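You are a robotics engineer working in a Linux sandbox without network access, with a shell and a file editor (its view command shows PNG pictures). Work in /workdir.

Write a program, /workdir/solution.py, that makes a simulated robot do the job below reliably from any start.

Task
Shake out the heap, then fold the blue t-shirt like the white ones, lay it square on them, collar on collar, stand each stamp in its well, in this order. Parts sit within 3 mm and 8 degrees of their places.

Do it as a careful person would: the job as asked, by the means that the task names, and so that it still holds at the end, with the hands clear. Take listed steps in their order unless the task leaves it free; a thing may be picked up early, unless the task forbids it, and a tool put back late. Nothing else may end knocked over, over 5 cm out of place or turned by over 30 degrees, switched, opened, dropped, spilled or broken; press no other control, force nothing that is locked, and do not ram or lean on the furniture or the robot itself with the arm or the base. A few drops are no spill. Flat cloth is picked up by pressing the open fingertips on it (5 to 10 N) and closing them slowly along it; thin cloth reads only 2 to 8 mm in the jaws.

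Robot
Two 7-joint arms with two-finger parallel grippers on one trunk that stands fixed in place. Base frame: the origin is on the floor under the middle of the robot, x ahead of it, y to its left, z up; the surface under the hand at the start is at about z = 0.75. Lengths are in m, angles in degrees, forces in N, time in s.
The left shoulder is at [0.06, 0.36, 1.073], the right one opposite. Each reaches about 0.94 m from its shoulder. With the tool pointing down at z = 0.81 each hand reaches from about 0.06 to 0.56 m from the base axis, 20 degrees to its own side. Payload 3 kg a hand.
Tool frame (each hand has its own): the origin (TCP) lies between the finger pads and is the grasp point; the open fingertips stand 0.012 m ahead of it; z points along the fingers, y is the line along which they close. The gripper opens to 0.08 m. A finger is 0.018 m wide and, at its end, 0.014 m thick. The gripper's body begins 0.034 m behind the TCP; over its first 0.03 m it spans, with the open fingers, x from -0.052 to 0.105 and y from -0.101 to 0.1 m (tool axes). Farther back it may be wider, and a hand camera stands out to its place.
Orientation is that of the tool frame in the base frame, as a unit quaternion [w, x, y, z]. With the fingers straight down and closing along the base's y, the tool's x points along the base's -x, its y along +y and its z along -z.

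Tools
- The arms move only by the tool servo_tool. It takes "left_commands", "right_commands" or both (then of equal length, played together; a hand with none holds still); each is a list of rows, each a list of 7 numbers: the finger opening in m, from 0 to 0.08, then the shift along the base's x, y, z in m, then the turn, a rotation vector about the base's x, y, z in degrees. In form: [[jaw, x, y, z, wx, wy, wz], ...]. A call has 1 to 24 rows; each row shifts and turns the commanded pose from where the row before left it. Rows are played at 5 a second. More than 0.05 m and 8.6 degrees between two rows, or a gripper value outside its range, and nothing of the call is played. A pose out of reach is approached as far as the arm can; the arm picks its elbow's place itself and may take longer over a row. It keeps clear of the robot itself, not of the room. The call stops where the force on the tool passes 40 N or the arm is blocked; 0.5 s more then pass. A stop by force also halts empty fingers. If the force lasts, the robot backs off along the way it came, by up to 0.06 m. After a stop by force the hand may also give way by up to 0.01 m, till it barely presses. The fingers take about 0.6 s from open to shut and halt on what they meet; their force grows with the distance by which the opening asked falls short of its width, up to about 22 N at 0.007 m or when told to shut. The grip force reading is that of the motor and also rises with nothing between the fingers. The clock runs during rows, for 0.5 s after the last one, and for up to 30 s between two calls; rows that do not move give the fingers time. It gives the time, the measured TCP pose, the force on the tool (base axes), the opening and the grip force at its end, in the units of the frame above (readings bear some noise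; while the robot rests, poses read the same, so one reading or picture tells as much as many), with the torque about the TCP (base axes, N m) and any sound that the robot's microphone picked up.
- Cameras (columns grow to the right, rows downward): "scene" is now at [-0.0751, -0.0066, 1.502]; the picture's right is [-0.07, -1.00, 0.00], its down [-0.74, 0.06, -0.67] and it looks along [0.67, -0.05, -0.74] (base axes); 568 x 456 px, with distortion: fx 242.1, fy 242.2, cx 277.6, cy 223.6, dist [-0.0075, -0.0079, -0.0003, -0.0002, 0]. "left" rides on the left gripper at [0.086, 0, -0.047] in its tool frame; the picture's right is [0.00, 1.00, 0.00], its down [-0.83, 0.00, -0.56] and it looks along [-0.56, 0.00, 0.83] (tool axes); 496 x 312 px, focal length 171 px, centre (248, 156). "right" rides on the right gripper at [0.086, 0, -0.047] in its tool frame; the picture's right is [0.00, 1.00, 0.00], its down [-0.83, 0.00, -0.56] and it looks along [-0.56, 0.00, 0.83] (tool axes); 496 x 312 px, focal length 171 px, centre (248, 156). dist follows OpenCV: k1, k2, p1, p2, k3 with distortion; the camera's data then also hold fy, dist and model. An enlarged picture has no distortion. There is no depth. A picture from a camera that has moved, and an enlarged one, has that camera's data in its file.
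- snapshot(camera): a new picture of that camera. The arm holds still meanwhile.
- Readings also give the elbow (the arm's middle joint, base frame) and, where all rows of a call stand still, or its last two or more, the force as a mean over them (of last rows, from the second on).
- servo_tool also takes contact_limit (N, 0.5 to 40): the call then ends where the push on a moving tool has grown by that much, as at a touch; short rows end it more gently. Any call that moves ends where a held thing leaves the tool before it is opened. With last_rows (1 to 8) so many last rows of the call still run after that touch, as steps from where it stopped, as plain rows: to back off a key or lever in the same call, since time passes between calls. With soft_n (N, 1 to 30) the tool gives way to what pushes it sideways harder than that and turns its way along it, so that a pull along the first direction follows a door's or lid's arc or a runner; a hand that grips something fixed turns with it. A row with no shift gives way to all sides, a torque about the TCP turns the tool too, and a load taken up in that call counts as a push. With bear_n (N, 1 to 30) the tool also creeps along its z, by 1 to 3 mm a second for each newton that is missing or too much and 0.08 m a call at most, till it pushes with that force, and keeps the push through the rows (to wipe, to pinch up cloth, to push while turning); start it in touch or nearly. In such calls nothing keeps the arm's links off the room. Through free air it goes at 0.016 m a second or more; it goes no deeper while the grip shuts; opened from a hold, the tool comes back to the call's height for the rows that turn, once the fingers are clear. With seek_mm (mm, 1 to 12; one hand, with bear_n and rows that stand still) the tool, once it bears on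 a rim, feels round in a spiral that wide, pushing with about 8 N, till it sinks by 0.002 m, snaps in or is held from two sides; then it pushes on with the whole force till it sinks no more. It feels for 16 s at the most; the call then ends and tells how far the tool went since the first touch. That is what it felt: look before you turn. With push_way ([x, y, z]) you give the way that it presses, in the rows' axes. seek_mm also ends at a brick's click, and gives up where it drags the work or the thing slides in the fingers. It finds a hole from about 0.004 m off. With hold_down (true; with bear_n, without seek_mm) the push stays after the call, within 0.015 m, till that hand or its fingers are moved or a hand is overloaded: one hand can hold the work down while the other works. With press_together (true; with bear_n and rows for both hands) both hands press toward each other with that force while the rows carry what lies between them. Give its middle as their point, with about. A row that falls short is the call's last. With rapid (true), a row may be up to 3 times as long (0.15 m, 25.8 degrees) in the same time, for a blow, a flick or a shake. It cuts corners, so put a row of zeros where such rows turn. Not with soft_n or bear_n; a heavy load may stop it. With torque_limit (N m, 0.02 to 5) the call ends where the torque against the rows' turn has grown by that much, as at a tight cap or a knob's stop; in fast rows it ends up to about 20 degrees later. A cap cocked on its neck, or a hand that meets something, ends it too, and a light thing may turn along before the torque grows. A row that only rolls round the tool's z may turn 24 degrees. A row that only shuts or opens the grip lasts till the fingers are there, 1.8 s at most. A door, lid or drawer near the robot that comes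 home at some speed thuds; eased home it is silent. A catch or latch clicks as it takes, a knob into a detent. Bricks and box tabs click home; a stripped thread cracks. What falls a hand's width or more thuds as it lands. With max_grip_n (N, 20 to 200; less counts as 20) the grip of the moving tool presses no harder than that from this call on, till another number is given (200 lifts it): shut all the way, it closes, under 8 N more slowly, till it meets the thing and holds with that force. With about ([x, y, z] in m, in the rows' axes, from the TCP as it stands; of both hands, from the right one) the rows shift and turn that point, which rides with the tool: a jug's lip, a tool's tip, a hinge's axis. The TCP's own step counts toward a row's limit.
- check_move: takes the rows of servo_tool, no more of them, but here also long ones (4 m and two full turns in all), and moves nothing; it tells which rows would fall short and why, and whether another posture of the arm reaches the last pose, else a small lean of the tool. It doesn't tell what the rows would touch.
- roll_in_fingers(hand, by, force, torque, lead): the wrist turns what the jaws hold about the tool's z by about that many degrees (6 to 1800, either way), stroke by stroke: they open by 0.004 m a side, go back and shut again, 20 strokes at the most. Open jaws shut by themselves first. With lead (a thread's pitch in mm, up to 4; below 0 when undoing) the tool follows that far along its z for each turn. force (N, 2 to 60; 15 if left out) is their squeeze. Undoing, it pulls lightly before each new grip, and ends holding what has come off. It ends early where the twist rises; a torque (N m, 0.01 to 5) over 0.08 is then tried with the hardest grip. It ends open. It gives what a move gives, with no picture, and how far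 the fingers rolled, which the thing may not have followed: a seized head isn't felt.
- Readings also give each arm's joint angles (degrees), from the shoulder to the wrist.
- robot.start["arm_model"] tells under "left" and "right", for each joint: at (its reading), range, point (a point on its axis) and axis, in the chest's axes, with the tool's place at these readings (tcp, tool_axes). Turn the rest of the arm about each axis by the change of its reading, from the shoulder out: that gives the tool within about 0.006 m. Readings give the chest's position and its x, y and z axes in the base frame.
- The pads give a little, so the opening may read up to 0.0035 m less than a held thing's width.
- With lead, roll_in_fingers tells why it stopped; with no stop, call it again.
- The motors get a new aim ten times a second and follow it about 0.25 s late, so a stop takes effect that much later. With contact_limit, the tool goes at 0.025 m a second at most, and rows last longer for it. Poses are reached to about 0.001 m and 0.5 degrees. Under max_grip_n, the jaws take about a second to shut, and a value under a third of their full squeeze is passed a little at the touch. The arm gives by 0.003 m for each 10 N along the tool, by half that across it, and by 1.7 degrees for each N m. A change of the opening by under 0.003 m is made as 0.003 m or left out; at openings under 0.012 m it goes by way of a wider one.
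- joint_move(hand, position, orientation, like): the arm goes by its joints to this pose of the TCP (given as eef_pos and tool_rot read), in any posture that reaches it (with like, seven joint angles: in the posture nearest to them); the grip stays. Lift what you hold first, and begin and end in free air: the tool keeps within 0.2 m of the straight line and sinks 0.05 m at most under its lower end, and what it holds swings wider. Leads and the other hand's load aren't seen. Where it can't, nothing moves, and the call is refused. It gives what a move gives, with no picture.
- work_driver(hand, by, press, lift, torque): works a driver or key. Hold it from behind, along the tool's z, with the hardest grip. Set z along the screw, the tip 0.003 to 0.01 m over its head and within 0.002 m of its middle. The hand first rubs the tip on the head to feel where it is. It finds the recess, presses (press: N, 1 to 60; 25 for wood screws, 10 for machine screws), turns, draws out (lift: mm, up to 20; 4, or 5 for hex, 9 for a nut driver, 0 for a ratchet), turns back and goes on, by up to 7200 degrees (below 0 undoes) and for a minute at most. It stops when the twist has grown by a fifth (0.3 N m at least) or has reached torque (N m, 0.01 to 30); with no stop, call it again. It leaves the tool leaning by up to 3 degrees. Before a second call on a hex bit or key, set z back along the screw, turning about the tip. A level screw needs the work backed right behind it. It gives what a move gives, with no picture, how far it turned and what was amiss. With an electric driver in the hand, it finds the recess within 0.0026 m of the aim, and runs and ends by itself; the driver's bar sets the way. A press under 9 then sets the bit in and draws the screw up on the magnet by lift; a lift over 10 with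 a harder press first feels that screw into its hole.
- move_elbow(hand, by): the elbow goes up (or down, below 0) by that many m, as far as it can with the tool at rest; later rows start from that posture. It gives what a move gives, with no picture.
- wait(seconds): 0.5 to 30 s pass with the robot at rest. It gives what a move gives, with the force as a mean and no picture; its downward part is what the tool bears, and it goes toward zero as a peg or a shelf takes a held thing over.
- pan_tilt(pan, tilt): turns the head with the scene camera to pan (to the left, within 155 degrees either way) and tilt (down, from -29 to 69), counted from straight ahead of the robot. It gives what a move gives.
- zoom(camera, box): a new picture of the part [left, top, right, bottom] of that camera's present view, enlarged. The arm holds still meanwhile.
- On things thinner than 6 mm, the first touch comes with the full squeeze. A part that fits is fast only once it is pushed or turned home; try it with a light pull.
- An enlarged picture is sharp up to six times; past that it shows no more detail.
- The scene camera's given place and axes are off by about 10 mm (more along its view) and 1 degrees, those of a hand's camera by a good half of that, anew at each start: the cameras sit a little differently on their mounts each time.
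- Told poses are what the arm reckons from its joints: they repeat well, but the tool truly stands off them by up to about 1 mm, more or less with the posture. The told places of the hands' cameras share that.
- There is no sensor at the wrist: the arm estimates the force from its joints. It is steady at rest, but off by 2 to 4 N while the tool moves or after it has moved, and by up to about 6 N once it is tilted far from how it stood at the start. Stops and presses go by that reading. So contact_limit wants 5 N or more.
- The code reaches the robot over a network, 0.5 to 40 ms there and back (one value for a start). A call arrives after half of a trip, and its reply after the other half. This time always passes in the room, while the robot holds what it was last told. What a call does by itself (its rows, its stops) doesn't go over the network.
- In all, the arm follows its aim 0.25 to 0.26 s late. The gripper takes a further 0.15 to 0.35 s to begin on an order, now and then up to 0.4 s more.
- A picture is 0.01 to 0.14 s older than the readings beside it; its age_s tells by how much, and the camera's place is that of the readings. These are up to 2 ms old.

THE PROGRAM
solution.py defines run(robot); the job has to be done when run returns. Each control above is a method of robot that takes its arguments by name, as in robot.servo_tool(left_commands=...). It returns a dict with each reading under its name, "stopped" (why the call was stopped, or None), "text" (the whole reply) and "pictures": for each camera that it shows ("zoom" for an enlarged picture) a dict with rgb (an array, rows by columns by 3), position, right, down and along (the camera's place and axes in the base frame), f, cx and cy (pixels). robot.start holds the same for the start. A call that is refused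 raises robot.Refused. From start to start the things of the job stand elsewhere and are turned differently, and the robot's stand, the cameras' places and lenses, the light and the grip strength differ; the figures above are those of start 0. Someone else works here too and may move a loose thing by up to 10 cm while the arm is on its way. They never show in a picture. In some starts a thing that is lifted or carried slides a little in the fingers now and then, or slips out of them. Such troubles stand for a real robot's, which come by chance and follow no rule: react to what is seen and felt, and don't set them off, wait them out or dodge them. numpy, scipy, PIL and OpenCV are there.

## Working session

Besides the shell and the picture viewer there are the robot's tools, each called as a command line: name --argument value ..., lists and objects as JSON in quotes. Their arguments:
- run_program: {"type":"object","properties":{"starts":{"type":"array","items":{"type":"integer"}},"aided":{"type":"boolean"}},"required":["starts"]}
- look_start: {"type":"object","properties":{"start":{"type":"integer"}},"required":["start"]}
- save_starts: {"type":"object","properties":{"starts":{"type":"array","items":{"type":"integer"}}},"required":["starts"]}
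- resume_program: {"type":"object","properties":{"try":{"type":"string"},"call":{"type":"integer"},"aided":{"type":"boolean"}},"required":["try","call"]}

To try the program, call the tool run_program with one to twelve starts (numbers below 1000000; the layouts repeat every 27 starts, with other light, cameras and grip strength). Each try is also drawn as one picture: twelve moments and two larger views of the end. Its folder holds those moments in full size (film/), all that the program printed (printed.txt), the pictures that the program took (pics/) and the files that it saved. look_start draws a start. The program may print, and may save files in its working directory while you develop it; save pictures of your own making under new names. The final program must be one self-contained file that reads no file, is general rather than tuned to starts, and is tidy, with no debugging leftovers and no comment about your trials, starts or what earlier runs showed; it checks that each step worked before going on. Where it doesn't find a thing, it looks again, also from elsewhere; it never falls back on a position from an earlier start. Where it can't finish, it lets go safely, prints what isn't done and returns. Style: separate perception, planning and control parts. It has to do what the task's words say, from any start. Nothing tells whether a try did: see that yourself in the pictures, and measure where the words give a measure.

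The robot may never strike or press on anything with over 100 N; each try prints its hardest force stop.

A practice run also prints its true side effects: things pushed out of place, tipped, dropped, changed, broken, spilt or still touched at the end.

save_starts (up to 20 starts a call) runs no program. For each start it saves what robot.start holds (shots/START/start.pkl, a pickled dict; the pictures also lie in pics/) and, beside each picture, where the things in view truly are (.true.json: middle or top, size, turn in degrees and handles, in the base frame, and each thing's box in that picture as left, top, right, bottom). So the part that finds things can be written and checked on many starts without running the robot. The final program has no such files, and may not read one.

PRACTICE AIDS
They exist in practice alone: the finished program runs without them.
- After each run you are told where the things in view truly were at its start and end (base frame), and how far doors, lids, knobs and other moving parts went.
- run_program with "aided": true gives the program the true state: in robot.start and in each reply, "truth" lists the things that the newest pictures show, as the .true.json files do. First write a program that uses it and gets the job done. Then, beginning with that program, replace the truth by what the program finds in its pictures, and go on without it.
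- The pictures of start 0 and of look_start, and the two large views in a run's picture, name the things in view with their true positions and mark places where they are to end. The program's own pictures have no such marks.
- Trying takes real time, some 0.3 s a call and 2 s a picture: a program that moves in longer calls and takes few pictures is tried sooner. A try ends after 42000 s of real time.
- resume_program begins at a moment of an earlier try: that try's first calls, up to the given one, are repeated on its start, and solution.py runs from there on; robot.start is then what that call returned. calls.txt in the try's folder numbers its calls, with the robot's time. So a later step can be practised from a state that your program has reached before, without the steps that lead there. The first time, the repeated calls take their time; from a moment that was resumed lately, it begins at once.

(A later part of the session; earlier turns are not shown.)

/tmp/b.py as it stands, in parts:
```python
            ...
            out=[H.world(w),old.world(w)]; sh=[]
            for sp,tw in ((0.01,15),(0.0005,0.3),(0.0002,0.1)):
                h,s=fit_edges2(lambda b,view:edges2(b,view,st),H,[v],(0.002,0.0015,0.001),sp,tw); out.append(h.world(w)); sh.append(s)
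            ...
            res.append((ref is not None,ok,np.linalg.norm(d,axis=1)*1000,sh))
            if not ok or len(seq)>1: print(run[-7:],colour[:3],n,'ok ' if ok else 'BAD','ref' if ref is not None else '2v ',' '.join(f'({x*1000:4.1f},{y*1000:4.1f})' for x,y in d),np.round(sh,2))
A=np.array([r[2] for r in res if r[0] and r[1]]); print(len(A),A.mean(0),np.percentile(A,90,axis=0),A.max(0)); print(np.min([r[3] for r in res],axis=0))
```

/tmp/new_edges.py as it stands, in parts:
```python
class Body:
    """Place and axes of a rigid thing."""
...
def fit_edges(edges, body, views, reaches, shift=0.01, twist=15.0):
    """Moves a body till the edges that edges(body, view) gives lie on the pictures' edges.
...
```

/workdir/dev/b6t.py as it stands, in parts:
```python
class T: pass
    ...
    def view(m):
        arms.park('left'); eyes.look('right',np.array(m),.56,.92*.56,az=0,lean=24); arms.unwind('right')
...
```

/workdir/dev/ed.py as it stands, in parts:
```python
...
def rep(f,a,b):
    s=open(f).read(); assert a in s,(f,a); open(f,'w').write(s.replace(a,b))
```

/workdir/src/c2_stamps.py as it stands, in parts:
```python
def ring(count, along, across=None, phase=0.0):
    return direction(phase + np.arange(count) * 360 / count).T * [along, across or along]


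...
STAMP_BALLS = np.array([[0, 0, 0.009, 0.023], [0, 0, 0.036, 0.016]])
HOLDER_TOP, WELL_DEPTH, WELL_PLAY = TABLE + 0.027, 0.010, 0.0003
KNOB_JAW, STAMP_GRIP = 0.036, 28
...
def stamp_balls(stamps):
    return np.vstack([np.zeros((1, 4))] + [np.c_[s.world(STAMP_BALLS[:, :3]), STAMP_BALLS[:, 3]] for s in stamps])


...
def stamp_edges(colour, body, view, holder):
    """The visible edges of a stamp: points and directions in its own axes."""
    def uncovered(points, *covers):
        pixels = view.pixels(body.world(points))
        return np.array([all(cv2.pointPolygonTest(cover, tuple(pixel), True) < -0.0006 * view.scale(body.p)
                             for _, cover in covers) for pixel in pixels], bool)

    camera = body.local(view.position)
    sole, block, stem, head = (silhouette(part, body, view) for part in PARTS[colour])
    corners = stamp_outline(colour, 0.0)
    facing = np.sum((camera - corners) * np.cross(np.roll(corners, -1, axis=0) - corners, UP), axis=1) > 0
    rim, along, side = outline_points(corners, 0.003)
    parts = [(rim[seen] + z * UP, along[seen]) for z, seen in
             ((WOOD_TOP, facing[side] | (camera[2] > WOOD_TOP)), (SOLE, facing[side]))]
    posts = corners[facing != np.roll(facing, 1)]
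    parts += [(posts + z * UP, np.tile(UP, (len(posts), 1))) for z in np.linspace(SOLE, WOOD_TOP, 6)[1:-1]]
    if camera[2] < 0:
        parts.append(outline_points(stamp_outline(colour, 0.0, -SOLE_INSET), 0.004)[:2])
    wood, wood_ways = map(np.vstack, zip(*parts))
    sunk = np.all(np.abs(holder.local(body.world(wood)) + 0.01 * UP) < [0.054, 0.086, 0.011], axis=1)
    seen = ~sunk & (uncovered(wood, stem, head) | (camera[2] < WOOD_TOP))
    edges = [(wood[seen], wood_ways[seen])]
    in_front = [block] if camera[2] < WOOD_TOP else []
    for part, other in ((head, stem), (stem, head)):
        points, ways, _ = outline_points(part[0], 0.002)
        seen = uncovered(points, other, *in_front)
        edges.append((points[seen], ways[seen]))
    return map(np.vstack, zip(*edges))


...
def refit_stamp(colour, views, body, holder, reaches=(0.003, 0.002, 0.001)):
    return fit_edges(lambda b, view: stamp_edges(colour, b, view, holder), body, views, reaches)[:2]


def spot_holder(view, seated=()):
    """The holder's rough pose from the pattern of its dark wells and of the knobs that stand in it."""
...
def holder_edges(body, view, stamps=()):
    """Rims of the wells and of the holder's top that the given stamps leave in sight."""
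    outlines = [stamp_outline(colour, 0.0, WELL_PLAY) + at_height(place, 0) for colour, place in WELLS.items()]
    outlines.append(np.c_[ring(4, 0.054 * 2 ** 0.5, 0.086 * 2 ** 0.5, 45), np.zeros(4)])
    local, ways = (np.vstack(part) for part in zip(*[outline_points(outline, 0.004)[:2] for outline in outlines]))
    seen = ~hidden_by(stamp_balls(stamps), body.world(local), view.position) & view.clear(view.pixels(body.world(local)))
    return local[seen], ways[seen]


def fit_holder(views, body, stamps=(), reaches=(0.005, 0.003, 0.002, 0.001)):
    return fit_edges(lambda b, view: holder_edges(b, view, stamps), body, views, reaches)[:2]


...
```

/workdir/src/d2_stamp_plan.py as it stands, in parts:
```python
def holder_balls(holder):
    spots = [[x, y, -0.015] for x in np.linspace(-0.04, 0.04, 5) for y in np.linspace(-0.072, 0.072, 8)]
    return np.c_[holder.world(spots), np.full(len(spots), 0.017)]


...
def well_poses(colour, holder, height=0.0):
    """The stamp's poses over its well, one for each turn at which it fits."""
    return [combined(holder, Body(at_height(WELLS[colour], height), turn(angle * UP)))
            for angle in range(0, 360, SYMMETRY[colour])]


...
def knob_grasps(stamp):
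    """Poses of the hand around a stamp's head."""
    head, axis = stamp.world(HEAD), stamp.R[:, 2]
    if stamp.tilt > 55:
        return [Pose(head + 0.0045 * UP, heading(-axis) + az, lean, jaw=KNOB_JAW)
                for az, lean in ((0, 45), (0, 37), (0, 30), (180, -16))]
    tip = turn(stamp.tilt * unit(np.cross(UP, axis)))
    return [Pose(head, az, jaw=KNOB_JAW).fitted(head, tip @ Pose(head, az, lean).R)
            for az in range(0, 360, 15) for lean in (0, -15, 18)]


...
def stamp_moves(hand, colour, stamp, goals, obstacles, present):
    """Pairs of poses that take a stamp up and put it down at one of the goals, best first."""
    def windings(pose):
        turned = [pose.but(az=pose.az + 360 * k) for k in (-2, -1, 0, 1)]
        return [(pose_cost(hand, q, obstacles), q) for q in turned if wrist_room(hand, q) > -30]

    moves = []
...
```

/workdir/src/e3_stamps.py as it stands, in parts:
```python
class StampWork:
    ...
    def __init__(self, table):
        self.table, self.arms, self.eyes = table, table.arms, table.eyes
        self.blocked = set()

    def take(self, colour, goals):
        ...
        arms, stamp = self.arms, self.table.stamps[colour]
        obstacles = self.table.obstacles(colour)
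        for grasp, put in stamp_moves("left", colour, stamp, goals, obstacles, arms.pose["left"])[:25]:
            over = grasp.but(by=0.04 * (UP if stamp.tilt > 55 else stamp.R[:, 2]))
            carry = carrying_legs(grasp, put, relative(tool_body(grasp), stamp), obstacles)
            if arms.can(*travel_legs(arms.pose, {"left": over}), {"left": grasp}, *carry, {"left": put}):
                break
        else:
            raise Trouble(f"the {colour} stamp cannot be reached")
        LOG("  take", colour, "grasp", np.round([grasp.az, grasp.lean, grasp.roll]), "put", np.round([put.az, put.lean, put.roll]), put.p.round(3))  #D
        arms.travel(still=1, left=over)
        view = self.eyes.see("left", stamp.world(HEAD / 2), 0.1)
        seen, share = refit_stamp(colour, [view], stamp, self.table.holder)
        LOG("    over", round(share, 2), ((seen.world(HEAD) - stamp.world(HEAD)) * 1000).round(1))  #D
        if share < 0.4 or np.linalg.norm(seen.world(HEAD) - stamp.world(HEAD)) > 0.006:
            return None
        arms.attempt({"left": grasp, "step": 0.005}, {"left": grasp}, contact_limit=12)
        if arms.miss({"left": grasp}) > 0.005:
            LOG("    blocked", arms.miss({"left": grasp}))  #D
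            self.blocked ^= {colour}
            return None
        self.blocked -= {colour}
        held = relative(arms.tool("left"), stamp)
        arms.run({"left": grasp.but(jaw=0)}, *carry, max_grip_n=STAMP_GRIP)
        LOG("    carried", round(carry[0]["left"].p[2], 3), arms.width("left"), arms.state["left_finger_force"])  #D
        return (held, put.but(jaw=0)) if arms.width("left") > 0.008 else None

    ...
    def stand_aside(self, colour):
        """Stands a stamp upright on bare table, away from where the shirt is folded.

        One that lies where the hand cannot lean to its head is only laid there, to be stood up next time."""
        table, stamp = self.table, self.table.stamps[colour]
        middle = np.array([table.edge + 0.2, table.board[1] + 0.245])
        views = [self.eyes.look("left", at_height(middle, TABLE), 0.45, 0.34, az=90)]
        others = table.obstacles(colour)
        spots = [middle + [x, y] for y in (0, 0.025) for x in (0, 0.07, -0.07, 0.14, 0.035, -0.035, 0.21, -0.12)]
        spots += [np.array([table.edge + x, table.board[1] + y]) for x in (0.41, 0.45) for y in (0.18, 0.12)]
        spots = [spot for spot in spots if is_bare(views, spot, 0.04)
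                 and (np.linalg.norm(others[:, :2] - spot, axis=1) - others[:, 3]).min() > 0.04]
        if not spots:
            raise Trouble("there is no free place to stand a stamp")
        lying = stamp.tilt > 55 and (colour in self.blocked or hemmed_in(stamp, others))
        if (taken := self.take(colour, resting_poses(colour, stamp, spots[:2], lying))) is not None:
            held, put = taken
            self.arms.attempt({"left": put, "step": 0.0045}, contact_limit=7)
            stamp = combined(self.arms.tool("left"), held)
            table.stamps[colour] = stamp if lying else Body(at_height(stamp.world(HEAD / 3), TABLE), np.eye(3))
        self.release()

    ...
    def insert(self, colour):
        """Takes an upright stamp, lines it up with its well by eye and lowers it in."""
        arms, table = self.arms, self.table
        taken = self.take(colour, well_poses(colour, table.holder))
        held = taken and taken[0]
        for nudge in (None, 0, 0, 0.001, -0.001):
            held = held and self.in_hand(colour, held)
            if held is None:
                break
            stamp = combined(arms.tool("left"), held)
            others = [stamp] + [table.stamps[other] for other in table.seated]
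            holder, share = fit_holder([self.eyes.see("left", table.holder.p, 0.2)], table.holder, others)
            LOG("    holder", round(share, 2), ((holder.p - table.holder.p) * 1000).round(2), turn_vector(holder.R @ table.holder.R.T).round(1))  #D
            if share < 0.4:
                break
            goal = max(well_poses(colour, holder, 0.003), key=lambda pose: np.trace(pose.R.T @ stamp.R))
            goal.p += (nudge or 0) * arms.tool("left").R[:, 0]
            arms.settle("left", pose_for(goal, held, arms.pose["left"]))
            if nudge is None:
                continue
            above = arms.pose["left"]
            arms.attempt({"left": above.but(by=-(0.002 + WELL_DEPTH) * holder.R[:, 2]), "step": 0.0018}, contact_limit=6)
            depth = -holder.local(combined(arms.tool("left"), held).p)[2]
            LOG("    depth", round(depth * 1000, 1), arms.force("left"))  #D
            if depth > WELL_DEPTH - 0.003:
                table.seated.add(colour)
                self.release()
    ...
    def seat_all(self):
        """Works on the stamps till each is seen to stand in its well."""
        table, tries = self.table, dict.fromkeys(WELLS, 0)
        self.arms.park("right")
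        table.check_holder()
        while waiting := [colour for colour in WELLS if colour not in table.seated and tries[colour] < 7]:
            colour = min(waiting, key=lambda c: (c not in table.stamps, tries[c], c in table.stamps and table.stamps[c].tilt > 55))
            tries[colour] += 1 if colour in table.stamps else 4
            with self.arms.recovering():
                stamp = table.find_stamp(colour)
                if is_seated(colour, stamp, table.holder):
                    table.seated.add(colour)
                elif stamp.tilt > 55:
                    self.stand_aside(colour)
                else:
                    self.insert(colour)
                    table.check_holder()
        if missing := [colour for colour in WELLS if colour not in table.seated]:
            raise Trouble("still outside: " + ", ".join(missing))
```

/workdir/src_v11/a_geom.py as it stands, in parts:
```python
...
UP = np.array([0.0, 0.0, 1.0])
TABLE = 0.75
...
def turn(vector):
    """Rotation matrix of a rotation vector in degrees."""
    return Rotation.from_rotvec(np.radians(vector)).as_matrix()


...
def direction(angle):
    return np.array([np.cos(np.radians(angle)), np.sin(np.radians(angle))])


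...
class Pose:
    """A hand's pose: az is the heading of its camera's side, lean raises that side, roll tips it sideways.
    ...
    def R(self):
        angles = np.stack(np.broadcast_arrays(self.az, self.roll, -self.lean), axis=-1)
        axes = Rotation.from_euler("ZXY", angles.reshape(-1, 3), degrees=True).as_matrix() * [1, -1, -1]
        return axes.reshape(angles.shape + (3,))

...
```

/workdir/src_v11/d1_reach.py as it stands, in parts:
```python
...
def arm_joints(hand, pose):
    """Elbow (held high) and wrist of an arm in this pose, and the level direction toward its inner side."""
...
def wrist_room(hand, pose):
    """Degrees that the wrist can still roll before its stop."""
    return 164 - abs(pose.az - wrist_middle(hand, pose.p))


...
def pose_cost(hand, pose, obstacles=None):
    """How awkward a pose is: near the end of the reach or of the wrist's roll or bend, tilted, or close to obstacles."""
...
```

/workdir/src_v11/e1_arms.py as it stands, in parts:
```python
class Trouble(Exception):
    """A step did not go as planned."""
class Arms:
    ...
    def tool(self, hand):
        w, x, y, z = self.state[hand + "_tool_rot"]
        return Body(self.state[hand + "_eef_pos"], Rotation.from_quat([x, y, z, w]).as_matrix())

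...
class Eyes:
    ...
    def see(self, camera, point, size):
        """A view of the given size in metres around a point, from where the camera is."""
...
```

```bash
cd /workdir; sed -i 's/if not ok or len(seq)>1: print/if ok and ref is not None and np.linalg.norm(d[-1])>0.0006: print/; s/((0.01,15),(0.0005,0.3),(0.0002,0.1))/((0.0005,0.3),(0.0003,0.15))/' /tmp/b.py; python /tmp/b.py; grep -n "take purple" -A12 runs/027_start35/log.txt | cut -c1-130 | tail -32
```

```text
start34 pur 1 ok  ref (-0.1,-1.1) ( 0.0, 0.0) (-0.8,-0.1) (-0.8,-0.1) [0.98 0.98]
start34 yel 1 ok  ref (-0.7, 0.7) ( 0.0, 0.0) (-1.8, 0.5) (-1.0, 0.9) [0.89 0.9 ]
start35 pur 1 ok  ref ( 0.3,-3.3) ( 2.0,-1.9) ( 1.9,-2.1) ( 1.9,-2.1) [0.7 0.7]
start35 yel 1 ok  ref ( 1.3,-0.8) ( 0.0, 0.0) (-0.0, 0.7) (-0.0, 0.7) [0.98 0.96]
start38 pur 1 ok  ref (-0.2,-0.3) ( 0.0, 0.0) ( 0.0, 0.8) ( 0.1, 0.8) [0.83 0.84]
start38 yel 1 ok  ref ( 0.3,-0.5) ( 0.0, 0.0) (-0.9,-0.3) (-1.4,-0.3) [0.8  0.75]
start41 pur 1 ok  ref ( 0.1,-1.0) ( 0.0, 0.0) ( 0.1,-1.0) ( 0.1,-1.0) [0.67 0.67]
start48 pur 1 ok  ref ( 0.5,-2.8) ( 0.0, 0.0) (-0.1,-0.6) (-0.2,-2.6) [0.79 0.76]
tart201 yel 1 ok  ref (-0.6,-0.9) ( 0.0, 0.0) (-1.3,-0.5) (-1.5,-0.5) [0.82 0.85]
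tart203 pur 1 ok  ref (-0.1,-0.2) ( 0.0, 0.0) (-0.0, 1.3) (-0.0, 1.4) [0.83 0.84]
tart205 ora 1 ok  ref (-0.8,-0.5) ( 0.0, 0.0) (-0.4,-0.8) (-0.4,-0.7) [0.95 0.93]
tart207 ora 1 ok  ref (-0.7, 0.5) ( 0.0, 0.0) (-0.9, 0.2) (-0.9, 0.2) [0.94 0.94]
tart207 yel 1 ok  ref ( 0.3, 0.1) ( 0.0, 0.0) ( 0.6,-0.2) ( 0.6,-0.2) [0.79 0.79]
106 [0.6868 0.0258 0.296  0.3102] [1.1137 0.     0.7214 0.7177] [3.3384 2.7332 2.7889 2.8   ]
[0.5519 0.5577]
125:415/3008   take purple grasp [ 91. -13.  -5.] put [101.   1.  -0.] [0.672 0.154 0.819]
126-419/3011     over 0.99 [ 2.3  1.2 -0.5]
127-423/3017     carried 0.843 0.0192 26.6
128-423/3018     in hand 0.79 [-0.96  3.15  1.75] [ 0.7  0.6 -0.8]
129-423/3018     holder 0.88 [ 1.19  1.65 -0.56] [-1.2  0.6 -0.1]
130-426/3022     in hand 0.89 [ 1.04 -0.89 -1.21] [ 3.3 -0.4  1.5]
131-426/3023     holder 0.73 [ 1.62  1.37 -0.39] [-1.3  0.8 -0.1]
132-430/3029     depth 9.0 [ 0.7 -0.8 -0.1]
133-435/3036   holder [0.6979 0.1272 0.7776] [ 0.1  1.2 -0.2] 0.87
134-435/3036     seated? orange 0.81 [  0.1   0.6 -10.8] 1
135-435/3036     seated? purple 0.84 [ -0.1   0.7 -10. ] 1
136-435/3036     seated? red 0.88 [ -0.3   0.5 -10.6] 1
137-438/3040   inspect yellow [0.4768 0.2046 0.7594] 1 0.96 p93 true err [2.2 0.4 0.9] tilt 0
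--
182:516/3150   take purple grasp [165.  -6.  -2.] put [166.  19.   0.] [0.673 0.156 0.819]
183-519/3153     over 0.94 [-0.5  2.2 -0.5]
184-523/3159     carried 0.843 0.0192 26.6
185-523/3159     in hand 0.67 [0.22 3.07 0.86] [ 1.5  1.7 -2.7]
186-523/3159     holder 0.88 [-0.78  1.99  0.26] [-1.  -1.   0.2]
187-525/3163     in hand 0.89 [-0.41 -0.38 -0.39] [ 2.9 -0.9  2.9]
188-525/3164     holder 0.92 [-0.54  2.36  0.12] [-1.  -1.   0.1]
189-529/3170     depth 8.6 [ 1.2 -0.9 -1.3]
190-534/3176   holder [0.6968 0.1281 0.7778] [-1.6  0.6 -0.4] 0.86
191-534/3176     seated? orange 0.86 [  0.5   1.  -10.3] 2
192-534/3176     seated? purple 0.69 [  0.8   0.1 -10.2] 2
193-534/3176     seated? red 0.87 [ -0.4   0.7 -10.1] 2
194-538/3181   inspect yellow [0.4795 0.2057 0.7597] 0 0.98 p126 true err [1.7 1.7 1.2] tilt 0
```

```bash
cd /workdir; rm -rf src_v12; cp -r src src_v12; cp /tmp/new_edges.py src/c1_edges.py; python - <<'E'
import sys; sys.path.insert(0,'dev')
from ed import *
f='src/c2_stamps.py'
rep(f,"body, views, reaches)[:2]\n\n\ndef spot_holder","body, views, reaches)\n\n\ndef spot_holder")
rep(f,'''def fit_holder(views, body, stamps=(), reaches=(0.005, 0.003, 0.002, 0.001)):
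    return fit_edges(lambda b, view: holder_edges(b, view, stamps), body, views, reaches)[:2]
''','''def fit_holder(views, body, stamps=()):
    return fit_edges(lambda b, view: holder_edges(b, view, stamps), body, views, (0.005, 0.003, 0.002, 0.001))


def refine_holder(views, body, stamps):
    """A small correction of a known pose; outer rims are left out where the side below them shows and might be taken for them."""
    def edges(holder, view):
        local, ways = holder_edges(holder, view, stamps)
        beyond = holder.local(view.position)[:2] * np.sign(local[:, :2]) > HOLDER_HALF
        plain = ~(beyond & (np.abs(local[:, :2]) > HOLDER_HALF - 0.001)).any(axis=1)
        return local[plain], ways[plain]

    return fit_edges(edges, body, views, (0.002, 0.0015, 0.001), 0.0004, 0.2)
''')
rep(f,"np.c_[ring(4, 0.054 * 2 ** 0.5, 0.086 * 2 ** 0.5, 45), np.zeros(4)]","np.c_[ring(4, *HOLDER_HALF * 2 ** 0.5, 45), np.zeros(4)]")
rep(f,"< [0.054, 0.086, 0.011]","< [*HOLDER_HALF, 0.011]")
rep(f,"HOLDER_TOP, WELL_DEPTH, WELL_PLAY = TABLE + 0.027, 0.010, 0.0003","HOLDER_HALF, HOLDER_TOP = np.array([0.054, 0.086]), TABLE + 0.027\nWELL_DEPTH, WELL_PLAY = 0.010, 0.0003")
f='src/e3_stamps.py'
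rep(f,"self.blocked = set()","self.blocked, self.nudges = set(), 0")
rep(f,'''        """Takes an upright stamp, lines it up with its well by eye and lowers it in."""''','''        """Takes an upright stamp, lines it up with its well by eye and lowers it in, with another aim where it catches."""''')
rep(f,"for nudge in (None, 0, 0, 0.001, -0.001):","for attempt, fit in enumerate([refine_holder] * 3 + [fit_holder] + [refine_holder] * 2):")
rep(f,'''holder, share = fit_holder([self.eyes.see("left", table.holder.p, 0.2)], table.holder, others)''','''holder, share = fit([self.eyes.see("left", table.holder.p, 0.2)], table.holder, others)''')
rep(f,'''            goal.p += (nudge or 0) * arms.tool("left").R[:, 0]
''','''            if attempt > 3:
                self.nudges += 1
                goal.p[:2] += 0.001 * direction(137 * self.nudges)
''')
rep(f,"if nudge is None:","if attempt == 0:")
f='src/d2_stamp_plan.py'
rep(f,"for az in range(0, 360, 15) for lean in (0, -15, 18)]","for az in range(0, 360, 15) for lean in (0, -15, 18, 38)]")
rep(f,'''        return [(pose_cost(hand, q, obstacles), q) for q in turned if wrist_room(hand, q) > -30]''','''        return [(pose_cost(hand, q, obstacles), q) for q in turned
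                if wrist_room(hand, q) > -30 and arm_joints(hand, q)[1][2] > TABLE + 0.1]''')
E
grep -n "def direction" -A3 src/a_geom.py; grep -n "fit_holder\|fit_edges" src/*.py dev/run_*.py dev/mock2.py | cut -c1-150; cat dev/run_stamps.py | cut -c1-170
```

```text
43:def direction(angle):
44-    return np.array([np.cos(np.radians(angle)), np.sin(np.radians(angle))])
45-
46-
src/c1_edges.py:58:def fit_edges(edges, body, views, reaches, shift=0.01, twist=15.0):
src/c2_stamps.py:190:    return fit_edges(lambda b, view: stamp_edges(colour, b, view, holder), body, views, reaches)
src/c2_stamps.py:223:def fit_holder(views, body, stamps=()):
src/c2_stamps.py:224:    return fit_edges(lambda b, view: holder_edges(b, view, stamps), body, views, (0.005, 0.003, 0.002, 0.001))
src/c2_stamps.py:235:    return fit_edges(edges, body, views, (0.002, 0.0015, 0.001), 0.0004, 0.2)
src/c2_stamps.py:243:            holder, share = fit_holder([view], rough)
src/e2_survey.py:74:            holder, share = fit_holder(views, self.holder, standing)
src/e3_stamps.py:100:        for attempt, fit in enumerate([refine_holder] * 3 + [fit_holder] + [refine_holder] * 2):
_call=Arms.call
def call(self,name,**k):
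    r=_call(self,name,**k); CLOCK[0]=self.state['time_s']; return r
Arms.call=call
ClothHands.carry=lambda s,*a:False
def fold_shirt(table):
    u=Unfolding(table); u.pick_up(np.zeros(3)); table.arms.park('right'); table.find_pile(); t=TRUTH['folded white t-shirt']
    LOG('PILE',((table.pile.p-t['centre'])*1000).round(1),round(wrap(heading(table.pile.R[:,0])-t['yaw']-90),1))
_h=hemmed_in; FORCED=[]
def hemmed_in(stamp,obs):
    if FORCE[0] and not FORCED: FORCED.append(1); LOG('FORCED'); return True
    r=_h(stamp,obs)
    if r: LOG('HEMMED')
    return r
FORCE=[True]
_run=run
def run(robot):
    try: _run(robot)
    except Exception: LOG('CRASH',traceback.format_exc()[-900:])
```

```bash
cd /workdir; python - <<'E'
import sys; sys.path.insert(0,'dev')
from ed import *
f='src/e3_stamps.py'
rep(f,'''        else:
            raise Trouble(f"the {colour} stamp cannot be reached")''','''        else:
            self.blocked ^= {colour}
            raise Trouble(f"the {colour} stamp cannot be reached")''')
rep(f,"elif stamp.tilt > 55:","elif stamp.tilt > 55 or colour in self.blocked:")
rep(f,"for x in (0.41, 0.45)","for x in (0.375, 0.41, 0.45)")
E
sed -i 's/^FORCE=\[True\]/FORCE=[False]/' dev/run_stamps.py; bash dev/build.sh src/f_main.py dev/run_stamps.py; ls runs | awk -F_start '$1>="020"{printf "%s:%d(%d) ", $1,$2,$2%27}'; echo; python - <<'E'
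exec(open('dev/off.py').read())
import time
st=Body([0.922,0.282,0.75],turn(30*UP)); H=Body([0.6609,0.3915,0.7766],turn(np.array([-0.8,-8.,-179.6])))
obs=np.vstack([holder_balls(H),stamp_balls([well_poses(c,H,-0.01)[0] for c in ('red','green','orange','purple')])])
for x in (0.6,0.87,0.922,0.96):
  st.p[0]=x; st.p[1]=0.282 if x>0.7 else 0.2
  t=time.time(); m=stamp_moves('left','yellow',st,well_poses('yellow',H),obs,Pose([0.7,0.3,0.9],60))
  print(x,len(m),round(time.time()-t,1),[(round(g.az),round(g.lean),round(p.az),round(p.lean)) for g,p in m[:5]])
E
```

```text
020:0(0) 020:14(14) 020:20(20) 020:24(24) 020:5(5) 020:9(9) 021:0(0) 021:10(10) 021:14(14) 021:15(15) 021:16(16) 021:2(2) 021:20(20) 021:21(21) 021:24(24) 021:25(25) 021:5(5) 021:9(9) 022:0(0) 022:1(1) 023:1(1) 023:11(11) 023:13(13) 023:14(14) 023:16(16) 023:18(18) 023:26(26) 023:3(3) 023:4(4) 023:6(6) 023:8(8) 023:9(9) 024:0(0) 024:1(1) 025:14(14) 025:16(16) 025:20(20) 025:25(25) 025:26(26) 025:27(0) 025:29(2) 025:30(3) 025:31(4) 025:32(5) 025:33(6) 025:36(9) 026:0(0) 026:1(1) 027:28(1) 027:34(7) 027:35(8) 027:37(10) 027:38(11) 027:40(13) 027:41(14) 027:42(15) 027:44(17) 027:48(21) 027:53(26) 027:60(6) 028:200(11) 028:201(12) 028:202(13) 028:203(14) 028:204(15) 028:205(16) 028:206(17) 028:207(18) 028:208(19) 028:209(20) 028:210(21) 028:211(22) 
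0.6 104 0.2 [(60, 0, 30, -3), (45, 0, 15, -2), (30, 0, 0, -1), (120, 0, 90, -5), (135, 0, 105, -5)]
0.87 96 0.2 [(45, 18, 15, 16), (30, 18, 0, 17), (135, -15, 105, -20), (150, -15, 120, -19), (165, -15, 135, -18)]
0.922 78 0.2 [(15, 38, -15, 39), (-15, 38, 135, 35), (0, 38, 150, 36), (-30, 38, 120, 34), (30, 38, 0, 37)]
0.96 54 0.2 [(0, 38, 150, 36), (-15, 38, 135, 35), (15, 38, -15, 39), (-30, 38, 120, 34), (30, 38, 0, 37)]
```

run_program --starts '[212,213,214,215,216,217,218,219,220,205,232,230]' --aided true

```text
start 212: the program ran to its end; ended at 264 s after 303 calls; force stops 0; side effects: none; picture: runs/029_start212/film.png
truly, at the start (base frame, m): blue t-shirt middle [0.595, -0.188, 0.782], its own corners (two of the hem, then the upper outer ends) [[0.68, -0.174, 0.752], [0.604, -0.193, 0.751], [0.547, -0.09, 0.751], [0.652, -0.262, 0.751]], the middle of its top edge [0.505, -0.161, 0.752], 20% lying open; stamp holder middle [0.646, 0.176, 0.768], turned -90.0 degrees; round stamp middle [0.45, 0.061, 0.779], turned -121.0 degrees; square stamp middle [0.426, 0.25, 0.784], turned 63.0 degrees; triangular stamp middle [0.514, 0.194, 0.784], turned 22.0 degrees; hexagonal stamp middle [0.552, 0.103, 0.784], turned -29.0 degrees; oval stamp middle [0.459, 0.325, 0.762], turned -150.0 degrees; stamp board middle [0.576, 0.176, 0.754], turned -90.0 degrees
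truly, at the end (base frame, m): blue t-shirt middle [0.595, -0.188, 0.782], its own corners (two of the hem, then the upper outer ends) [[0.68, -0.174, 0.752], [0.604, -0.193, 0.751], [0.547, -0.09, 0.751], [0.652, -0.262, 0.751]], the middle of its top edge [0.505, -0.161, 0.752], 20% lying open; stamp holder middle [0.646, 0.176, 0.768], turned -90.0 degrees; round stamp middle [0.671, 0.232, 0.792], turned -119.0 degrees; square stamp middle [0.671, 0.176, 0.792], turned 90.0 degrees; triangular stamp middle [0.664, 0.124, 0.792], turned 30.0 degrees; hexagonal stamp middle [0.62, 0.205, 0.792], turned -30.0 degrees; oval stamp middle [0.62, 0.147, 0.792], turned -90.0 degrees; folded white t-shirt middle [0.56, -0.537, 0.781], turned -96.0 degrees; folded white t-shirt middle [0.558, -0.551, 0.76], turned -99.0 degrees

start 213: the program ran to its end; ended at 302 s after 351 calls; force stops 0; side effects: none; picture: runs/029_start213/film.png
truly, at the start (base frame, m): blue t-shirt middle [0.597, -0.27, 0.782], its own corners (two of the hem, then the upper outer ends) [[0.512, -0.285, 0.752], [0.588, -0.265, 0.751], [0.645, -0.368, 0.751], [0.54, -0.196, 0.751]], the middle of its top edge [0.686, -0.297, 0.752], 20% lying open; stamp holder middle [0.646, 0.076, 0.768], turned -90.0 degrees; round stamp middle [0.403, -0.02, 0.779], turned -20.0 degrees; square stamp middle [0.406, 0.224, 0.763], turned -159.0 degrees; triangular stamp middle [0.403, 0.06, 0.779], turned 103.0 degrees; hexagonal stamp middle [0.496, 0.075, 0.784], turned 40.0 degrees; oval stamp middle [0.46, -0.06, 0.762], turned 118.0 degrees; stamp board middle [0.576, 0.076, 0.754], turned -90.0 degrees
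truly, at the end (base frame, m): blue t-shirt middle [0.597, -0.27, 0.782], its own corners (two of the hem, then the upper outer ends) [[0.512, -0.285, 0.752], [0.588, -0.265, 0.751], [0.645, -0.368, 0.751], [0.54, -0.196, 0.751]], the middle of its top edge [0.686, -0.297, 0.752], 20% lying open; stamp holder middle [0.645, 0.076, 0.768], turned -90.0 degrees; round stamp middle [0.67, 0.131, 0.792], turned 15.0 degrees; square stamp middle [0.67, 0.076, 0.792], turned 180.0 degrees; triangular stamp middle [0.663, 0.016, 0.792], turned 150.0 degrees; hexagonal stamp middle [0.619, 0.105, 0.792], turned 30.0 degrees; oval stamp middle [0.619, 0.047, 0.792], turned 90.0 degrees; folded white t-shirt middle [0.596, -0.62, 0.781], turned -61.0 degrees; folded white t-shirt middle [0.598, -0.632, 0.76], turned -64.0 degrees

start 214: the program ran to its end; ended at 276 s after 320 calls; force stops 0; side effects: none; picture: runs/029_start214/film.png
truly, at the start (base frame, m): blue t-shirt middle [0.495, -0.288, 0.782], its own corners (two of the hem, then the upper outer ends) [[0.58, -0.273, 0.752], [0.504, -0.293, 0.751], [0.447, -0.19, 0.751], [0.552, -0.362, 0.751]], the middle of its top edge [0.406, -0.261, 0.752], 20% lying open; stamp holder middle [0.546, 0.076, 0.768], turned -90.0 degrees; round stamp middle [0.403, -0.039, 0.775], turned 163.0 degrees; square stamp middle [0.439, 0.17, 0.784], turned -108.0 degrees; triangular stamp middle [0.337, 0.053, 0.784], turned -121.0 degrees; hexagonal stamp middle [0.428, 0.067, 0.784], turned -34.0 degrees; oval stamp middle [0.353, 0.227, 0.762], turned 153.0 degrees; stamp board middle [0.476, 0.076, 0.754], turned -90.0 degrees; folded white t-shirt middle [0.499, -0.591, 0.781], turned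 -98.0 degrees; folded white t-shirt middle [0.496, -0.604, 0.76], turned -101.0 degrees
truly, at the end (base frame, m): blue t-shirt middle [0.495, -0.288, 0.782], its own corners (two of the hem, then the upper outer ends) [[0.58, -0.273, 0.752], [0.504, -0.293, 0.751], [0.447, -0.19, 0.751], [0.552, -0.362, 0.751]], the middle of its top edge [0.406, -0.261, 0.752], 20% lying open; stamp holder middle [0.546, 0.076, 0.768], turned -90.0 degrees; round stamp middle [0.571, 0.132, 0.792], turned 149.0 degrees; square stamp middle [0.571, 0.076, 0.792], turned -90.0 degrees; triangular stamp middle [0.571, 0.02, 0.792], turned -90.0 degrees; hexagonal stamp middle [0.52, 0.105, 0.792], turned -29.0 degrees; oval stamp middle [0.52, 0.048, 0.792], turned 89.0 degrees; folded white t-shirt middle [0.499, -0.591, 0.781], turned -98.0 degrees; folded white t-shirt middle [0.496, -0.604, 0.76], turned -101.0 degrees

start 215: the program ran to its end; ended at 271 s after 309 calls; force stops 0; side effects: none; picture: runs/029_start215/film.png
truly, at the start (base frame, m): blue t-shirt middle [0.597, -0.17, 0.782], its own corners (two of the hem, then the upper outer ends) [[0.512, -0.185, 0.752], [0.588, -0.165, 0.751], [0.645, -0.268, 0.751], [0.54, -0.096, 0.751]], the middle of its top edge [0.686, -0.197, 0.752], 20% lying open; stamp holder middle [0.646, 0.176, 0.768], turned -90.0 degrees; round stamp middle [0.557, 0.148, 0.784], turned 20.0 degrees; square stamp middle [0.534, 0.208, 0.784], turned -70.0 degrees; triangular stamp middle [0.465, 0.174, 0.784], turned -115.0 degrees; hexagonal stamp middle [0.513, 0.028, 0.764], turned -33.0 degrees; oval stamp middle [0.453, 0.285, 0.781], turned 87.0 degrees; stamp board middle [0.576, 0.176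, 0.754], turned -90.0 degrees; folded white t-shirt middle [0.586, -0.454, 0.781], turned -115.0 degrees; folded white t-shirt middle [0.58, -0.456, 0.76], turned -117.0 degrees
truly, at the end (base frame, m): blue t-shirt middle [0.597, -0.17, 0.782], its own corners (two of the hem, then the upper outer ends) [[0.512, -0.185, 0.752], [0.588, -0.165, 0.751], [0.645, -0.268, 0.751], [0.54, -0.096, 0.751]], the middle of its top edge [0.686, -0.197, 0.752], 20% lying open; stamp holder middle [0.645, 0.176, 0.768], turned -90.0 degrees; round stamp middle [0.67, 0.232, 0.792], turned 14.0 degrees; square stamp middle [0.671, 0.176, 0.792], turned -89.0 degrees; triangular stamp middle [0.671, 0.119, 0.792], turned -89.0 degrees; hexagonal stamp middle [0.62, 0.205, 0.792], turned 90.0 degrees; oval stamp middle [0.619, 0.147, 0.792], turned 91.0 degrees; folded white t-shirt middle [0.586, -0.454, 0.781], turned -115.0 degrees; folded white t-shirt middle [0.58, -0.456, 0.76], turned -117.0 degrees

start 216: the program ran to its end; ended at 288 s after 327 calls; force stops 0; side effects: none; picture: runs/029_start216/film.png
truly, at the start (base frame, m): blue t-shirt middle [0.595, -0.238, 0.782], its own corners (two of the hem, then the upper outer ends) [[0.68, -0.224, 0.752], [0.604, -0.243, 0.751], [0.547, -0.14, 0.751], [0.652, -0.312, 0.751]], the middle of its top edge [0.505, -0.211, 0.752], 20% lying open; stamp holder middle [0.646, 0.126, 0.768], turned -90.0 degrees; round stamp middle [0.434, 0.042, 0.784], turned -55.0 degrees; square stamp middle [0.528, 0.112, 0.784], turned 146.0 degrees; triangular stamp middle [0.465, 0.124, 0.784], turned -115.0 degrees; hexagonal stamp middle [0.544, -0.021, 0.764], turned -147.0 degrees; oval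 stamp middle [0.44, 0.236, 0.775], turned 153.0 degrees; stamp board middle [0.576, 0.126, 0.754], turned -90.0 degrees; folded white t-shirt middle [0.588, -0.493, 0.781], turned -83.0 degrees; folded white t-shirt middle [0.59, -0.497, 0.76], turned -85.0 degrees
truly, at the end (base frame, m): blue t-shirt middle [0.595, -0.238, 0.782], its own corners (two of the hem, then the upper outer ends) [[0.68, -0.224, 0.752], [0.604, -0.243, 0.751], [0.547, -0.14, 0.751], [0.652, -0.312, 0.751]], the middle of its top edge [0.505, -0.211, 0.752], 20% lying open; stamp holder middle [0.646, 0.126, 0.768], turned -90.0 degrees; round stamp middle [0.671, 0.182, 0.792], turned -62.0 degrees; square stamp middle [0.671, 0.125, 0.792], turned -180.0 degrees; triangular stamp middle [0.672, 0.069, 0.792], turned -90.0 degrees; hexagonal stamp middle [0.62, 0.155, 0.792], turned 150.0 degrees; oval stamp middle [0.62, 0.097, 0.792], turned 89.0 degrees; folded white t-shirt middle [0.588, -0.493, 0.781], turned -83.0 degrees; folded white t-shirt middle [0.59, -0.497, 0.76], turned -85.0 degrees

start 217: the program ran to its end; ended at 228 s after 276 calls; force stops 0; side effects: none; picture: runs/029_start217/film.png
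truly, at the start (base frame, m): blue t-shirt middle [0.545, -0.288, 0.782], its own corners (two of the hem, then the upper outer ends) [[0.63, -0.274, 0.752], [0.554, -0.293, 0.751], [0.497, -0.19, 0.751], [0.602, -0.362, 0.751]], the middle of its top edge [0.455, -0.261, 0.752], 20% lying open; stamp holder middle [0.596, 0.076, 0.768], turned -90.0 degrees; round stamp middle [0.489, -0.039, 0.779], turned 54.0 degrees; square stamp middle [0.361, 0.184, 0.775], turned -132.0 degrees; triangular stamp middle [0.39, -0.008, 0.784], turned 178.0 degrees; hexagonal stamp middle [0.478, 0.103, 0.784], turned -27.0 degrees; oval stamp middle [0.47, 0.184, 0.781], turned -87.0 degrees; stamp board middle [0.526, 0.076, 0.754], turned -90.0 degrees
truly, at the end (base frame, m): blue t-shirt middle [0.545, -0.288, 0.782], its own corners (two of the hem, then the upper outer ends) [[0.63, -0.274, 0.752], [0.554, -0.293, 0.751], [0.497, -0.19, 0.751], [0.602, -0.362, 0.751]], the middle of its top edge [0.455, -0.261, 0.752], 20% lying open; stamp holder middle [0.596, 0.076, 0.768], turned -90.0 degrees; round stamp middle [0.621, 0.132, 0.792], turned 45.0 degrees; square stamp middle [0.621, 0.075, 0.792], turned -90.0 degrees; triangular stamp middle [0.615, 0.015, 0.792], turned 150.0 degrees; hexagonal stamp middle [0.57, 0.105, 0.792], turned -30.0 degrees; oval stamp middle [0.57, 0.047, 0.792], turned -90.0 degrees; folded white t-shirt middle [0.541, -0.643, 0.781], turned -63.0 degrees; folded white t-shirt middle [0.543, -0.654, 0.76], turned -66.0 degrees

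start 218: the program ran to its end; ended at 239 s after 281 calls; force stops 0; side effects: none; picture: runs/029_start218/film.png
truly, at the start (base frame, m): blue t-shirt middle [0.647, -0.22, 0.782], its own corners (two of the hem, then the upper outer ends) [[0.562, -0.235, 0.752], [0.638, -0.215, 0.751], [0.695, -0.318, 0.751], [0.59, -0.146, 0.751]], the middle of its top edge [0.736, -0.247, 0.752], 20% lying open; stamp holder middle [0.696, 0.126, 0.768], turned -90.0 degrees; round stamp middle [0.496, 0.032, 0.784], turned -129.0 degrees; square stamp middle [0.566, 0.2, 0.784], turned -50.0 degrees; triangular stamp middle [0.515, 0.124, 0.784], turned -115.0 degrees; hexagonal stamp middle [0.571, 0.042, 0.784], turned -41.0 degrees; oval stamp middle [0.476, 0.2, 0.784], turned -94.0 degrees; stamp board middle [0.626, 0.126, 0.754], turned -90.0 degrees
truly, at the end (base frame, m): blue t-shirt middle [0.647, -0.22, 0.782], its own corners (two of the hem, then the upper outer ends) [[0.562, -0.235, 0.752], [0.638, -0.215, 0.751], [0.695, -0.318, 0.751], [0.59, -0.146, 0.751]], the middle of its top edge [0.736, -0.247, 0.752], 20% lying open; stamp holder middle [0.696, 0.126, 0.768], turned -90.0 degrees; round stamp middle [0.721, 0.182, 0.792], turned -136.0 degrees; square stamp middle [0.721, 0.127, 0.792], turned -90.0 degrees; triangular stamp middle [0.721, 0.071, 0.792], turned -90.0 degrees; hexagonal stamp middle [0.67, 0.156, 0.792], turned -30.0 degrees; oval stamp middle [0.67, 0.097, 0.792], turned -89.0 degrees; folded white t-shirt middle [0.598, -0.579, 0.781], turned -99.0 degrees; folded white t-shirt middle [0.595, -0.593, 0.76], turned -101.0 degrees

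start 219: the program ran to its end; ended at 281 s after 323 calls; force stops 0; side effects: none; picture: runs/029_start219/film.png
truly, at the start (base frame, m): blue t-shirt middle [0.595, -0.288, 0.782], its own corners (two of the hem, then the upper outer ends) [[0.68, -0.273, 0.752], [0.604, -0.293, 0.751], [0.547, -0.19, 0.751], [0.652, -0.362, 0.751]], the middle of its top edge [0.506, -0.261, 0.752], 20% lying open; stamp holder middle [0.646, 0.076, 0.768], turned -90.0 degrees; round stamp middle [0.447, -0.041, 0.779], turned 29.0 degrees; square stamp middle [0.555, 0.127, 0.784], turned -146.0 degrees; triangular stamp middle [0.465, 0.074, 0.784], turned -115.0 degrees; hexagonal stamp middle [0.485, 0.141, 0.784], turned 172.0 degrees; oval stamp middle [0.433, 0.183, 0.782], turned 86.0 degrees; stamp board middle [0.576, 0.076, 0.754], turned -90.0 degrees; folded white t-shirt middle [0.555, -0.586, 0.781], turned -89.0 degrees
truly, at the end (base frame, m): blue t-shirt middle [0.595, -0.288, 0.782], its own corners (two of the hem, then the upper outer ends) [[0.68, -0.273, 0.752], [0.604, -0.293, 0.751], [0.547, -0.19, 0.751], [0.652, -0.362, 0.751]], the middle of its top edge [0.506, -0.261, 0.752], 20% lying open; stamp holder middle [0.646, 0.076, 0.768], turned -90.0 degrees; round stamp middle [0.671, 0.132, 0.792], turned 121.0 degrees; square stamp middle [0.671, 0.076, 0.792], turned -180.0 degrees; triangular stamp middle [0.671, 0.02, 0.792], turned -90.0 degrees; hexagonal stamp middle [0.62, 0.105, 0.792], turned 150.0 degrees; oval stamp middle [0.62, 0.047, 0.792], turned 90.0 degrees; folded white t-shirt middle [0.555, -0.586, 0.781], turned -89.0 degrees; folded white t-shirt middle [0.554, -0.595, 0.76], turned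 -91.0 degrees

start 220: the program ran to its end; ended at 282 s after 330 calls; force stops 0; side effects: none; picture: runs/029_start220/film.png
truly, at the start (base frame, m): blue t-shirt middle [0.595, -0.088, 0.782], its own corners (two of the hem, then the upper outer ends) [[0.68, -0.073, 0.752], [0.604, -0.093, 0.751], [0.547, 0.01, 0.751], [0.652, -0.162, 0.751]], the middle of its top edge [0.506, -0.061, 0.752], 20% lying open; stamp holder middle [0.646, 0.276, 0.768], turned -90.0 degrees; round stamp middle [0.42, 0.124, 0.765], turned -176.0 degrees; square stamp middle [0.532, 0.365, 0.784], turned 111.0 degrees; triangular stamp middle [0.51, 0.207, 0.784], turned -90.0 degrees; hexagonal stamp middle [0.55, 0.26, 0.784], turned 11.0 degrees; oval stamp middle [0.427, 0.256, 0.784], turned -75.0 degrees; stamp board middle [0.576, 0.276, 0.754], turned -90.0 degrees
truly, at the end (base frame, m): blue t-shirt middle [0.595, -0.088, 0.782], its own corners (two of the hem, then the upper outer ends) [[0.68, -0.073, 0.752], [0.604, -0.093, 0.751], [0.547, 0.01, 0.751], [0.652, -0.162, 0.751]], the middle of its top edge [0.506, -0.061, 0.752], 20% lying open; stamp holder middle [0.644, 0.276, 0.768], turned -91.0 degrees; round stamp middle [0.67, 0.331, 0.792], turned 165.0 degrees; square stamp middle [0.669, 0.275, 0.792], turned 89.0 degrees; triangular stamp middle [0.669, 0.22, 0.792], turned -90.0 degrees; hexagonal stamp middle [0.618, 0.305, 0.792], turned 29.0 degrees; oval stamp middle [0.617, 0.247, 0.792], turned -91.0 degrees; folded white t-shirt middle [0.581, -0.42, 0.781], turned -80.0 degrees; folded white t-shirt middle [0.583, -0.422, 0.76], turned -82.0 degrees

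start 205: the program ran to its end; ended at 283 s after 319 calls; force stops 0; side effects: none; picture: runs/029_start205/film.png
truly, at the start (base frame, m): blue t-shirt middle [0.695, -0.088, 0.782], its own corners (two of the hem, then the upper outer ends) [[0.78, -0.073, 0.752], [0.704, -0.093, 0.751], [0.647, 0.01, 0.751], [0.752, -0.162, 0.751]], the middle of its top edge [0.606, -0.061, 0.752], 20% lying open; stamp holder middle [0.659, 0.39, 0.766], turned 90.0 degrees; round stamp middle [0.538, 0.184, 0.784], turned 92.0 degrees; square stamp middle [0.609, 0.272, 0.784], turned 3.0 degrees; triangular stamp middle [0.502, 0.306, 0.775], turned 88.0 degrees; hexagonal stamp middle [0.56, 0.367, 0.784], turned 76.0 degrees; oval stamp middle [0.671, 0.149, 0.762], turned -121.0 degrees; stamp board middle [0.676, 0.276, 0.754], turned -90.0 degrees
truly, at the end (base frame, m): blue t-shirt middle [0.695, -0.088, 0.782], its own corners (two of the hem, then the upper outer ends) [[0.78, -0.073, 0.752], [0.704, -0.093, 0.751], [0.647, 0.01, 0.751], [0.752, -0.162, 0.751]], the middle of its top edge [0.606, -0.061, 0.752], 20% lying open; stamp holder middle [0.659, 0.39, 0.766], turned 90.0 degrees; round stamp middle [0.634, 0.337, 0.796], turned 89.0 degrees; square stamp middle [0.634, 0.393, 0.791], turned 0.0 degrees; triangular stamp middle [0.633, 0.448, 0.786], turned 91.0 degrees; hexagonal stamp middle [0.685, 0.363, 0.793], turned 90.0 degrees; oval stamp middle [0.685, 0.422, 0.788], turned -90.0 degrees; folded white t-shirt middle [0.68, -0.457, 0.781], turned -62.0 degrees; folded white t-shirt middle [0.682, -0.468, 0.76], turned -64.0 degrees

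start 232: the program ran to its end; ended at 258 s after 302 calls; force stops 0; side effects: none; picture: runs/029_start232/film.png
truly, at the start (base frame, m): blue t-shirt middle [0.695, -0.088, 0.782], its own corners (two of the hem, then the upper outer ends) [[0.78, -0.073, 0.752], [0.704, -0.093, 0.751], [0.647, 0.01, 0.751], [0.752, -0.162, 0.751]], the middle of its top edge [0.606, -0.061, 0.752], 20% lying open; stamp holder middle [0.659, 0.39, 0.766], turned 90.0 degrees; round stamp middle [0.538, 0.184, 0.784], turned 92.0 degrees; square stamp middle [0.609, 0.272, 0.784], turned 3.0 degrees; triangular stamp middle [0.502, 0.306, 0.775], turned 88.0 degrees; hexagonal stamp middle [0.56, 0.367, 0.784], turned 76.0 degrees; oval stamp middle [0.671, 0.149, 0.762], turned -121.0 degrees; stamp board middle [0.676, 0.276, 0.754], turned -90.0 degrees
truly, at the end (base frame, m): blue t-shirt middle [0.695, -0.088, 0.782], its own corners (two of the hem, then the upper outer ends) [[0.78, -0.073, 0.752], [0.704, -0.093, 0.751], [0.647, 0.01, 0.751], [0.752, -0.162, 0.751]], the middle of its top edge [0.606, -0.061, 0.752], 20% lying open; stamp holder middle [0.659, 0.39, 0.766], turned 90.0 degrees; round stamp middle [0.634, 0.336, 0.796], turned 105.0 degrees; square stamp middle [0.633, 0.392, 0.791], turned 0.0 degrees; triangular stamp middle [0.633, 0.448, 0.786], turned 91.0 degrees; hexagonal stamp middle [0.685, 0.363, 0.793], turned 90.0 degrees; oval stamp middle [0.685, 0.421, 0.788], turned -90.0 degrees; folded white t-shirt middle [0.68, -0.457, 0.781], turned -62.0 degrees; folded white t-shirt middle [0.682, -0.468, 0.76], turned -64.0 degrees

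start 230: the program ran to its end; ended at 243 s after 278 calls; force stops 0; side effects: none; picture: runs/029_start230/film.png
truly, at the start (base frame, m): blue t-shirt middle [0.695, -0.238, 0.782], its own corners (two of the hem, then the upper outer ends) [[0.78, -0.224, 0.752], [0.704, -0.243, 0.751], [0.647, -0.14, 0.751], [0.752, -0.312, 0.751]], the middle of its top edge [0.605, -0.211, 0.752], 20% lying open; stamp holder middle [0.746, 0.126, 0.768], turned -90.0 degrees; round stamp middle [0.542, 0.042, 0.784], turned -37.0 degrees; square stamp middle [0.657, 0.196, 0.784], turned -7.0 degrees; triangular stamp middle [0.655, -0.026, 0.767], turned 10.0 degrees; hexagonal stamp middle [0.565, 0.21, 0.784], turned 27.0 degrees; oval stamp middle [0.479, 0.12, 0.761], turned 121.0 degrees; stamp board middle [0.676, 0.126, 0.754], turned -90.0 degrees
truly, at the end (base frame, m): blue t-shirt middle [0.695, -0.238, 0.782], its own corners (two of the hem, then the upper outer ends) [[0.78, -0.224, 0.752], [0.704, -0.243, 0.751], [0.647, -0.14, 0.751], [0.752, -0.312, 0.751]], the middle of its top edge [0.605, -0.211, 0.752], 20% lying open; stamp holder middle [0.746, 0.126, 0.768], turned -90.0 degrees; round stamp middle [0.771, 0.182, 0.792], turned -45.0 degrees; square stamp middle [0.771, 0.126, 0.792], turned 0.0 degrees; triangular stamp middle [0.764, 0.075, 0.792], turned 30.0 degrees; hexagonal stamp middle [0.72, 0.155, 0.792], turned 30.0 degrees; oval stamp middle [0.72, 0.097, 0.792], turned 90.0 degrees; folded white t-shirt middle [0.714, -0.523, 0.781], turned -61.0 degrees; folded white t-shirt middle [0.716, -0.534, 0.76], turned -63.0 degrees
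```

```bash
cd /workdir; for r in runs/029_start*; do echo $r $(grep " depth" $r/log.txt | awk '{printf "%s ",$3}') ; done; grep "TROUBLE\|HEMMED\|blocked\|leant" runs/029_start*/log.txt | cut -c1-220; cat dev/run_all.py | cut -c1-170
```

```text
runs/029_start205 8.6 9.4 2.5 9.0 9.1 8.9
runs/029_start212 9.6 9.0 9.2 9.3 8.6
runs/029_start213 0.1 2.9 1.3 9.5 8.3 9.0 9.1 8.4
runs/029_start214 9.3 8.6 2.2 2.7 2.5 9.1 2.5 8.7 8.5
runs/029_start215 8.7 8.7 1.7 3.0 9.5 9.3 9.2
runs/029_start216 8.9 8.6 2.8 1.0 2.0 8.5 9.0 8.9
runs/029_start217 8.5 8.9 8.3 9.7 9.0
runs/029_start218 9.1 9.7 9.2 8.5 2.0 7.9
runs/029_start219 9.7 8.6 8.4 9.7 9.1
runs/029_start220 9.2 8.5 3.8 3.5 3.8 8.6 3.0 8.3 9.7
runs/029_start230 8.9 8.5 8.6 7.7 9.4
runs/029_start232 8.3 8.9 8.9 8.8 9.0
runs/029_start219/log.txt:106/164 TROUBLE a hand could not follow its path
class Late(Trouble): pass
LIMIT=[1e9]
_call=Arms.call
def call(self,name,**k):
    r=_call(self,name,**k); CLOCK[0]=self.state['time_s']; return r
Arms.call=call
def _mark(C,name,text):
    f=getattr(C,name)
    def g(*a,**k):
        r=f(*a,**k); LOG(text); return r
    setattr(C,name,g)
_mark(StampWork,'clear_the_way','CLEARED'); _mark(Unfolding,'lay_open','OPEN'); _mark(Stacking,'stack','STACKED'); _mark(StampWork,'seat_all','SEATED')
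_open=Unfolding.lay_open; _cuffs=Unfolding.stretch; _sides=Folding.fold_sides
LATE=dict(open=7200,stretch=10500,fold=10500)
def lay_open(s):
    if time.time()-T0>LATE['open']: raise KeyboardInterrupt()
    return _open(s)
def stretch(s):
    r=_cuffs(s)
    if time.time()-T0>LATE['stretch']: raise KeyboardInterrupt()
    return r
def sides(s,*a):
    if time.time()-T0>LATE['fold']: raise KeyboardInterrupt()
    return _sides(s,*a)
Unfolding.lay_open=lay_open; Unfolding.stretch=stretch; Folding.fold_sides=sides
_run=run
def run(robot):
    try: SETUP(robot); _run(robot)
    except KeyboardInterrupt: LOG('LATE')
    except Exception: LOG('CRASH',traceback.format_exc()[-900:])
def SETUP(robot): pass
```

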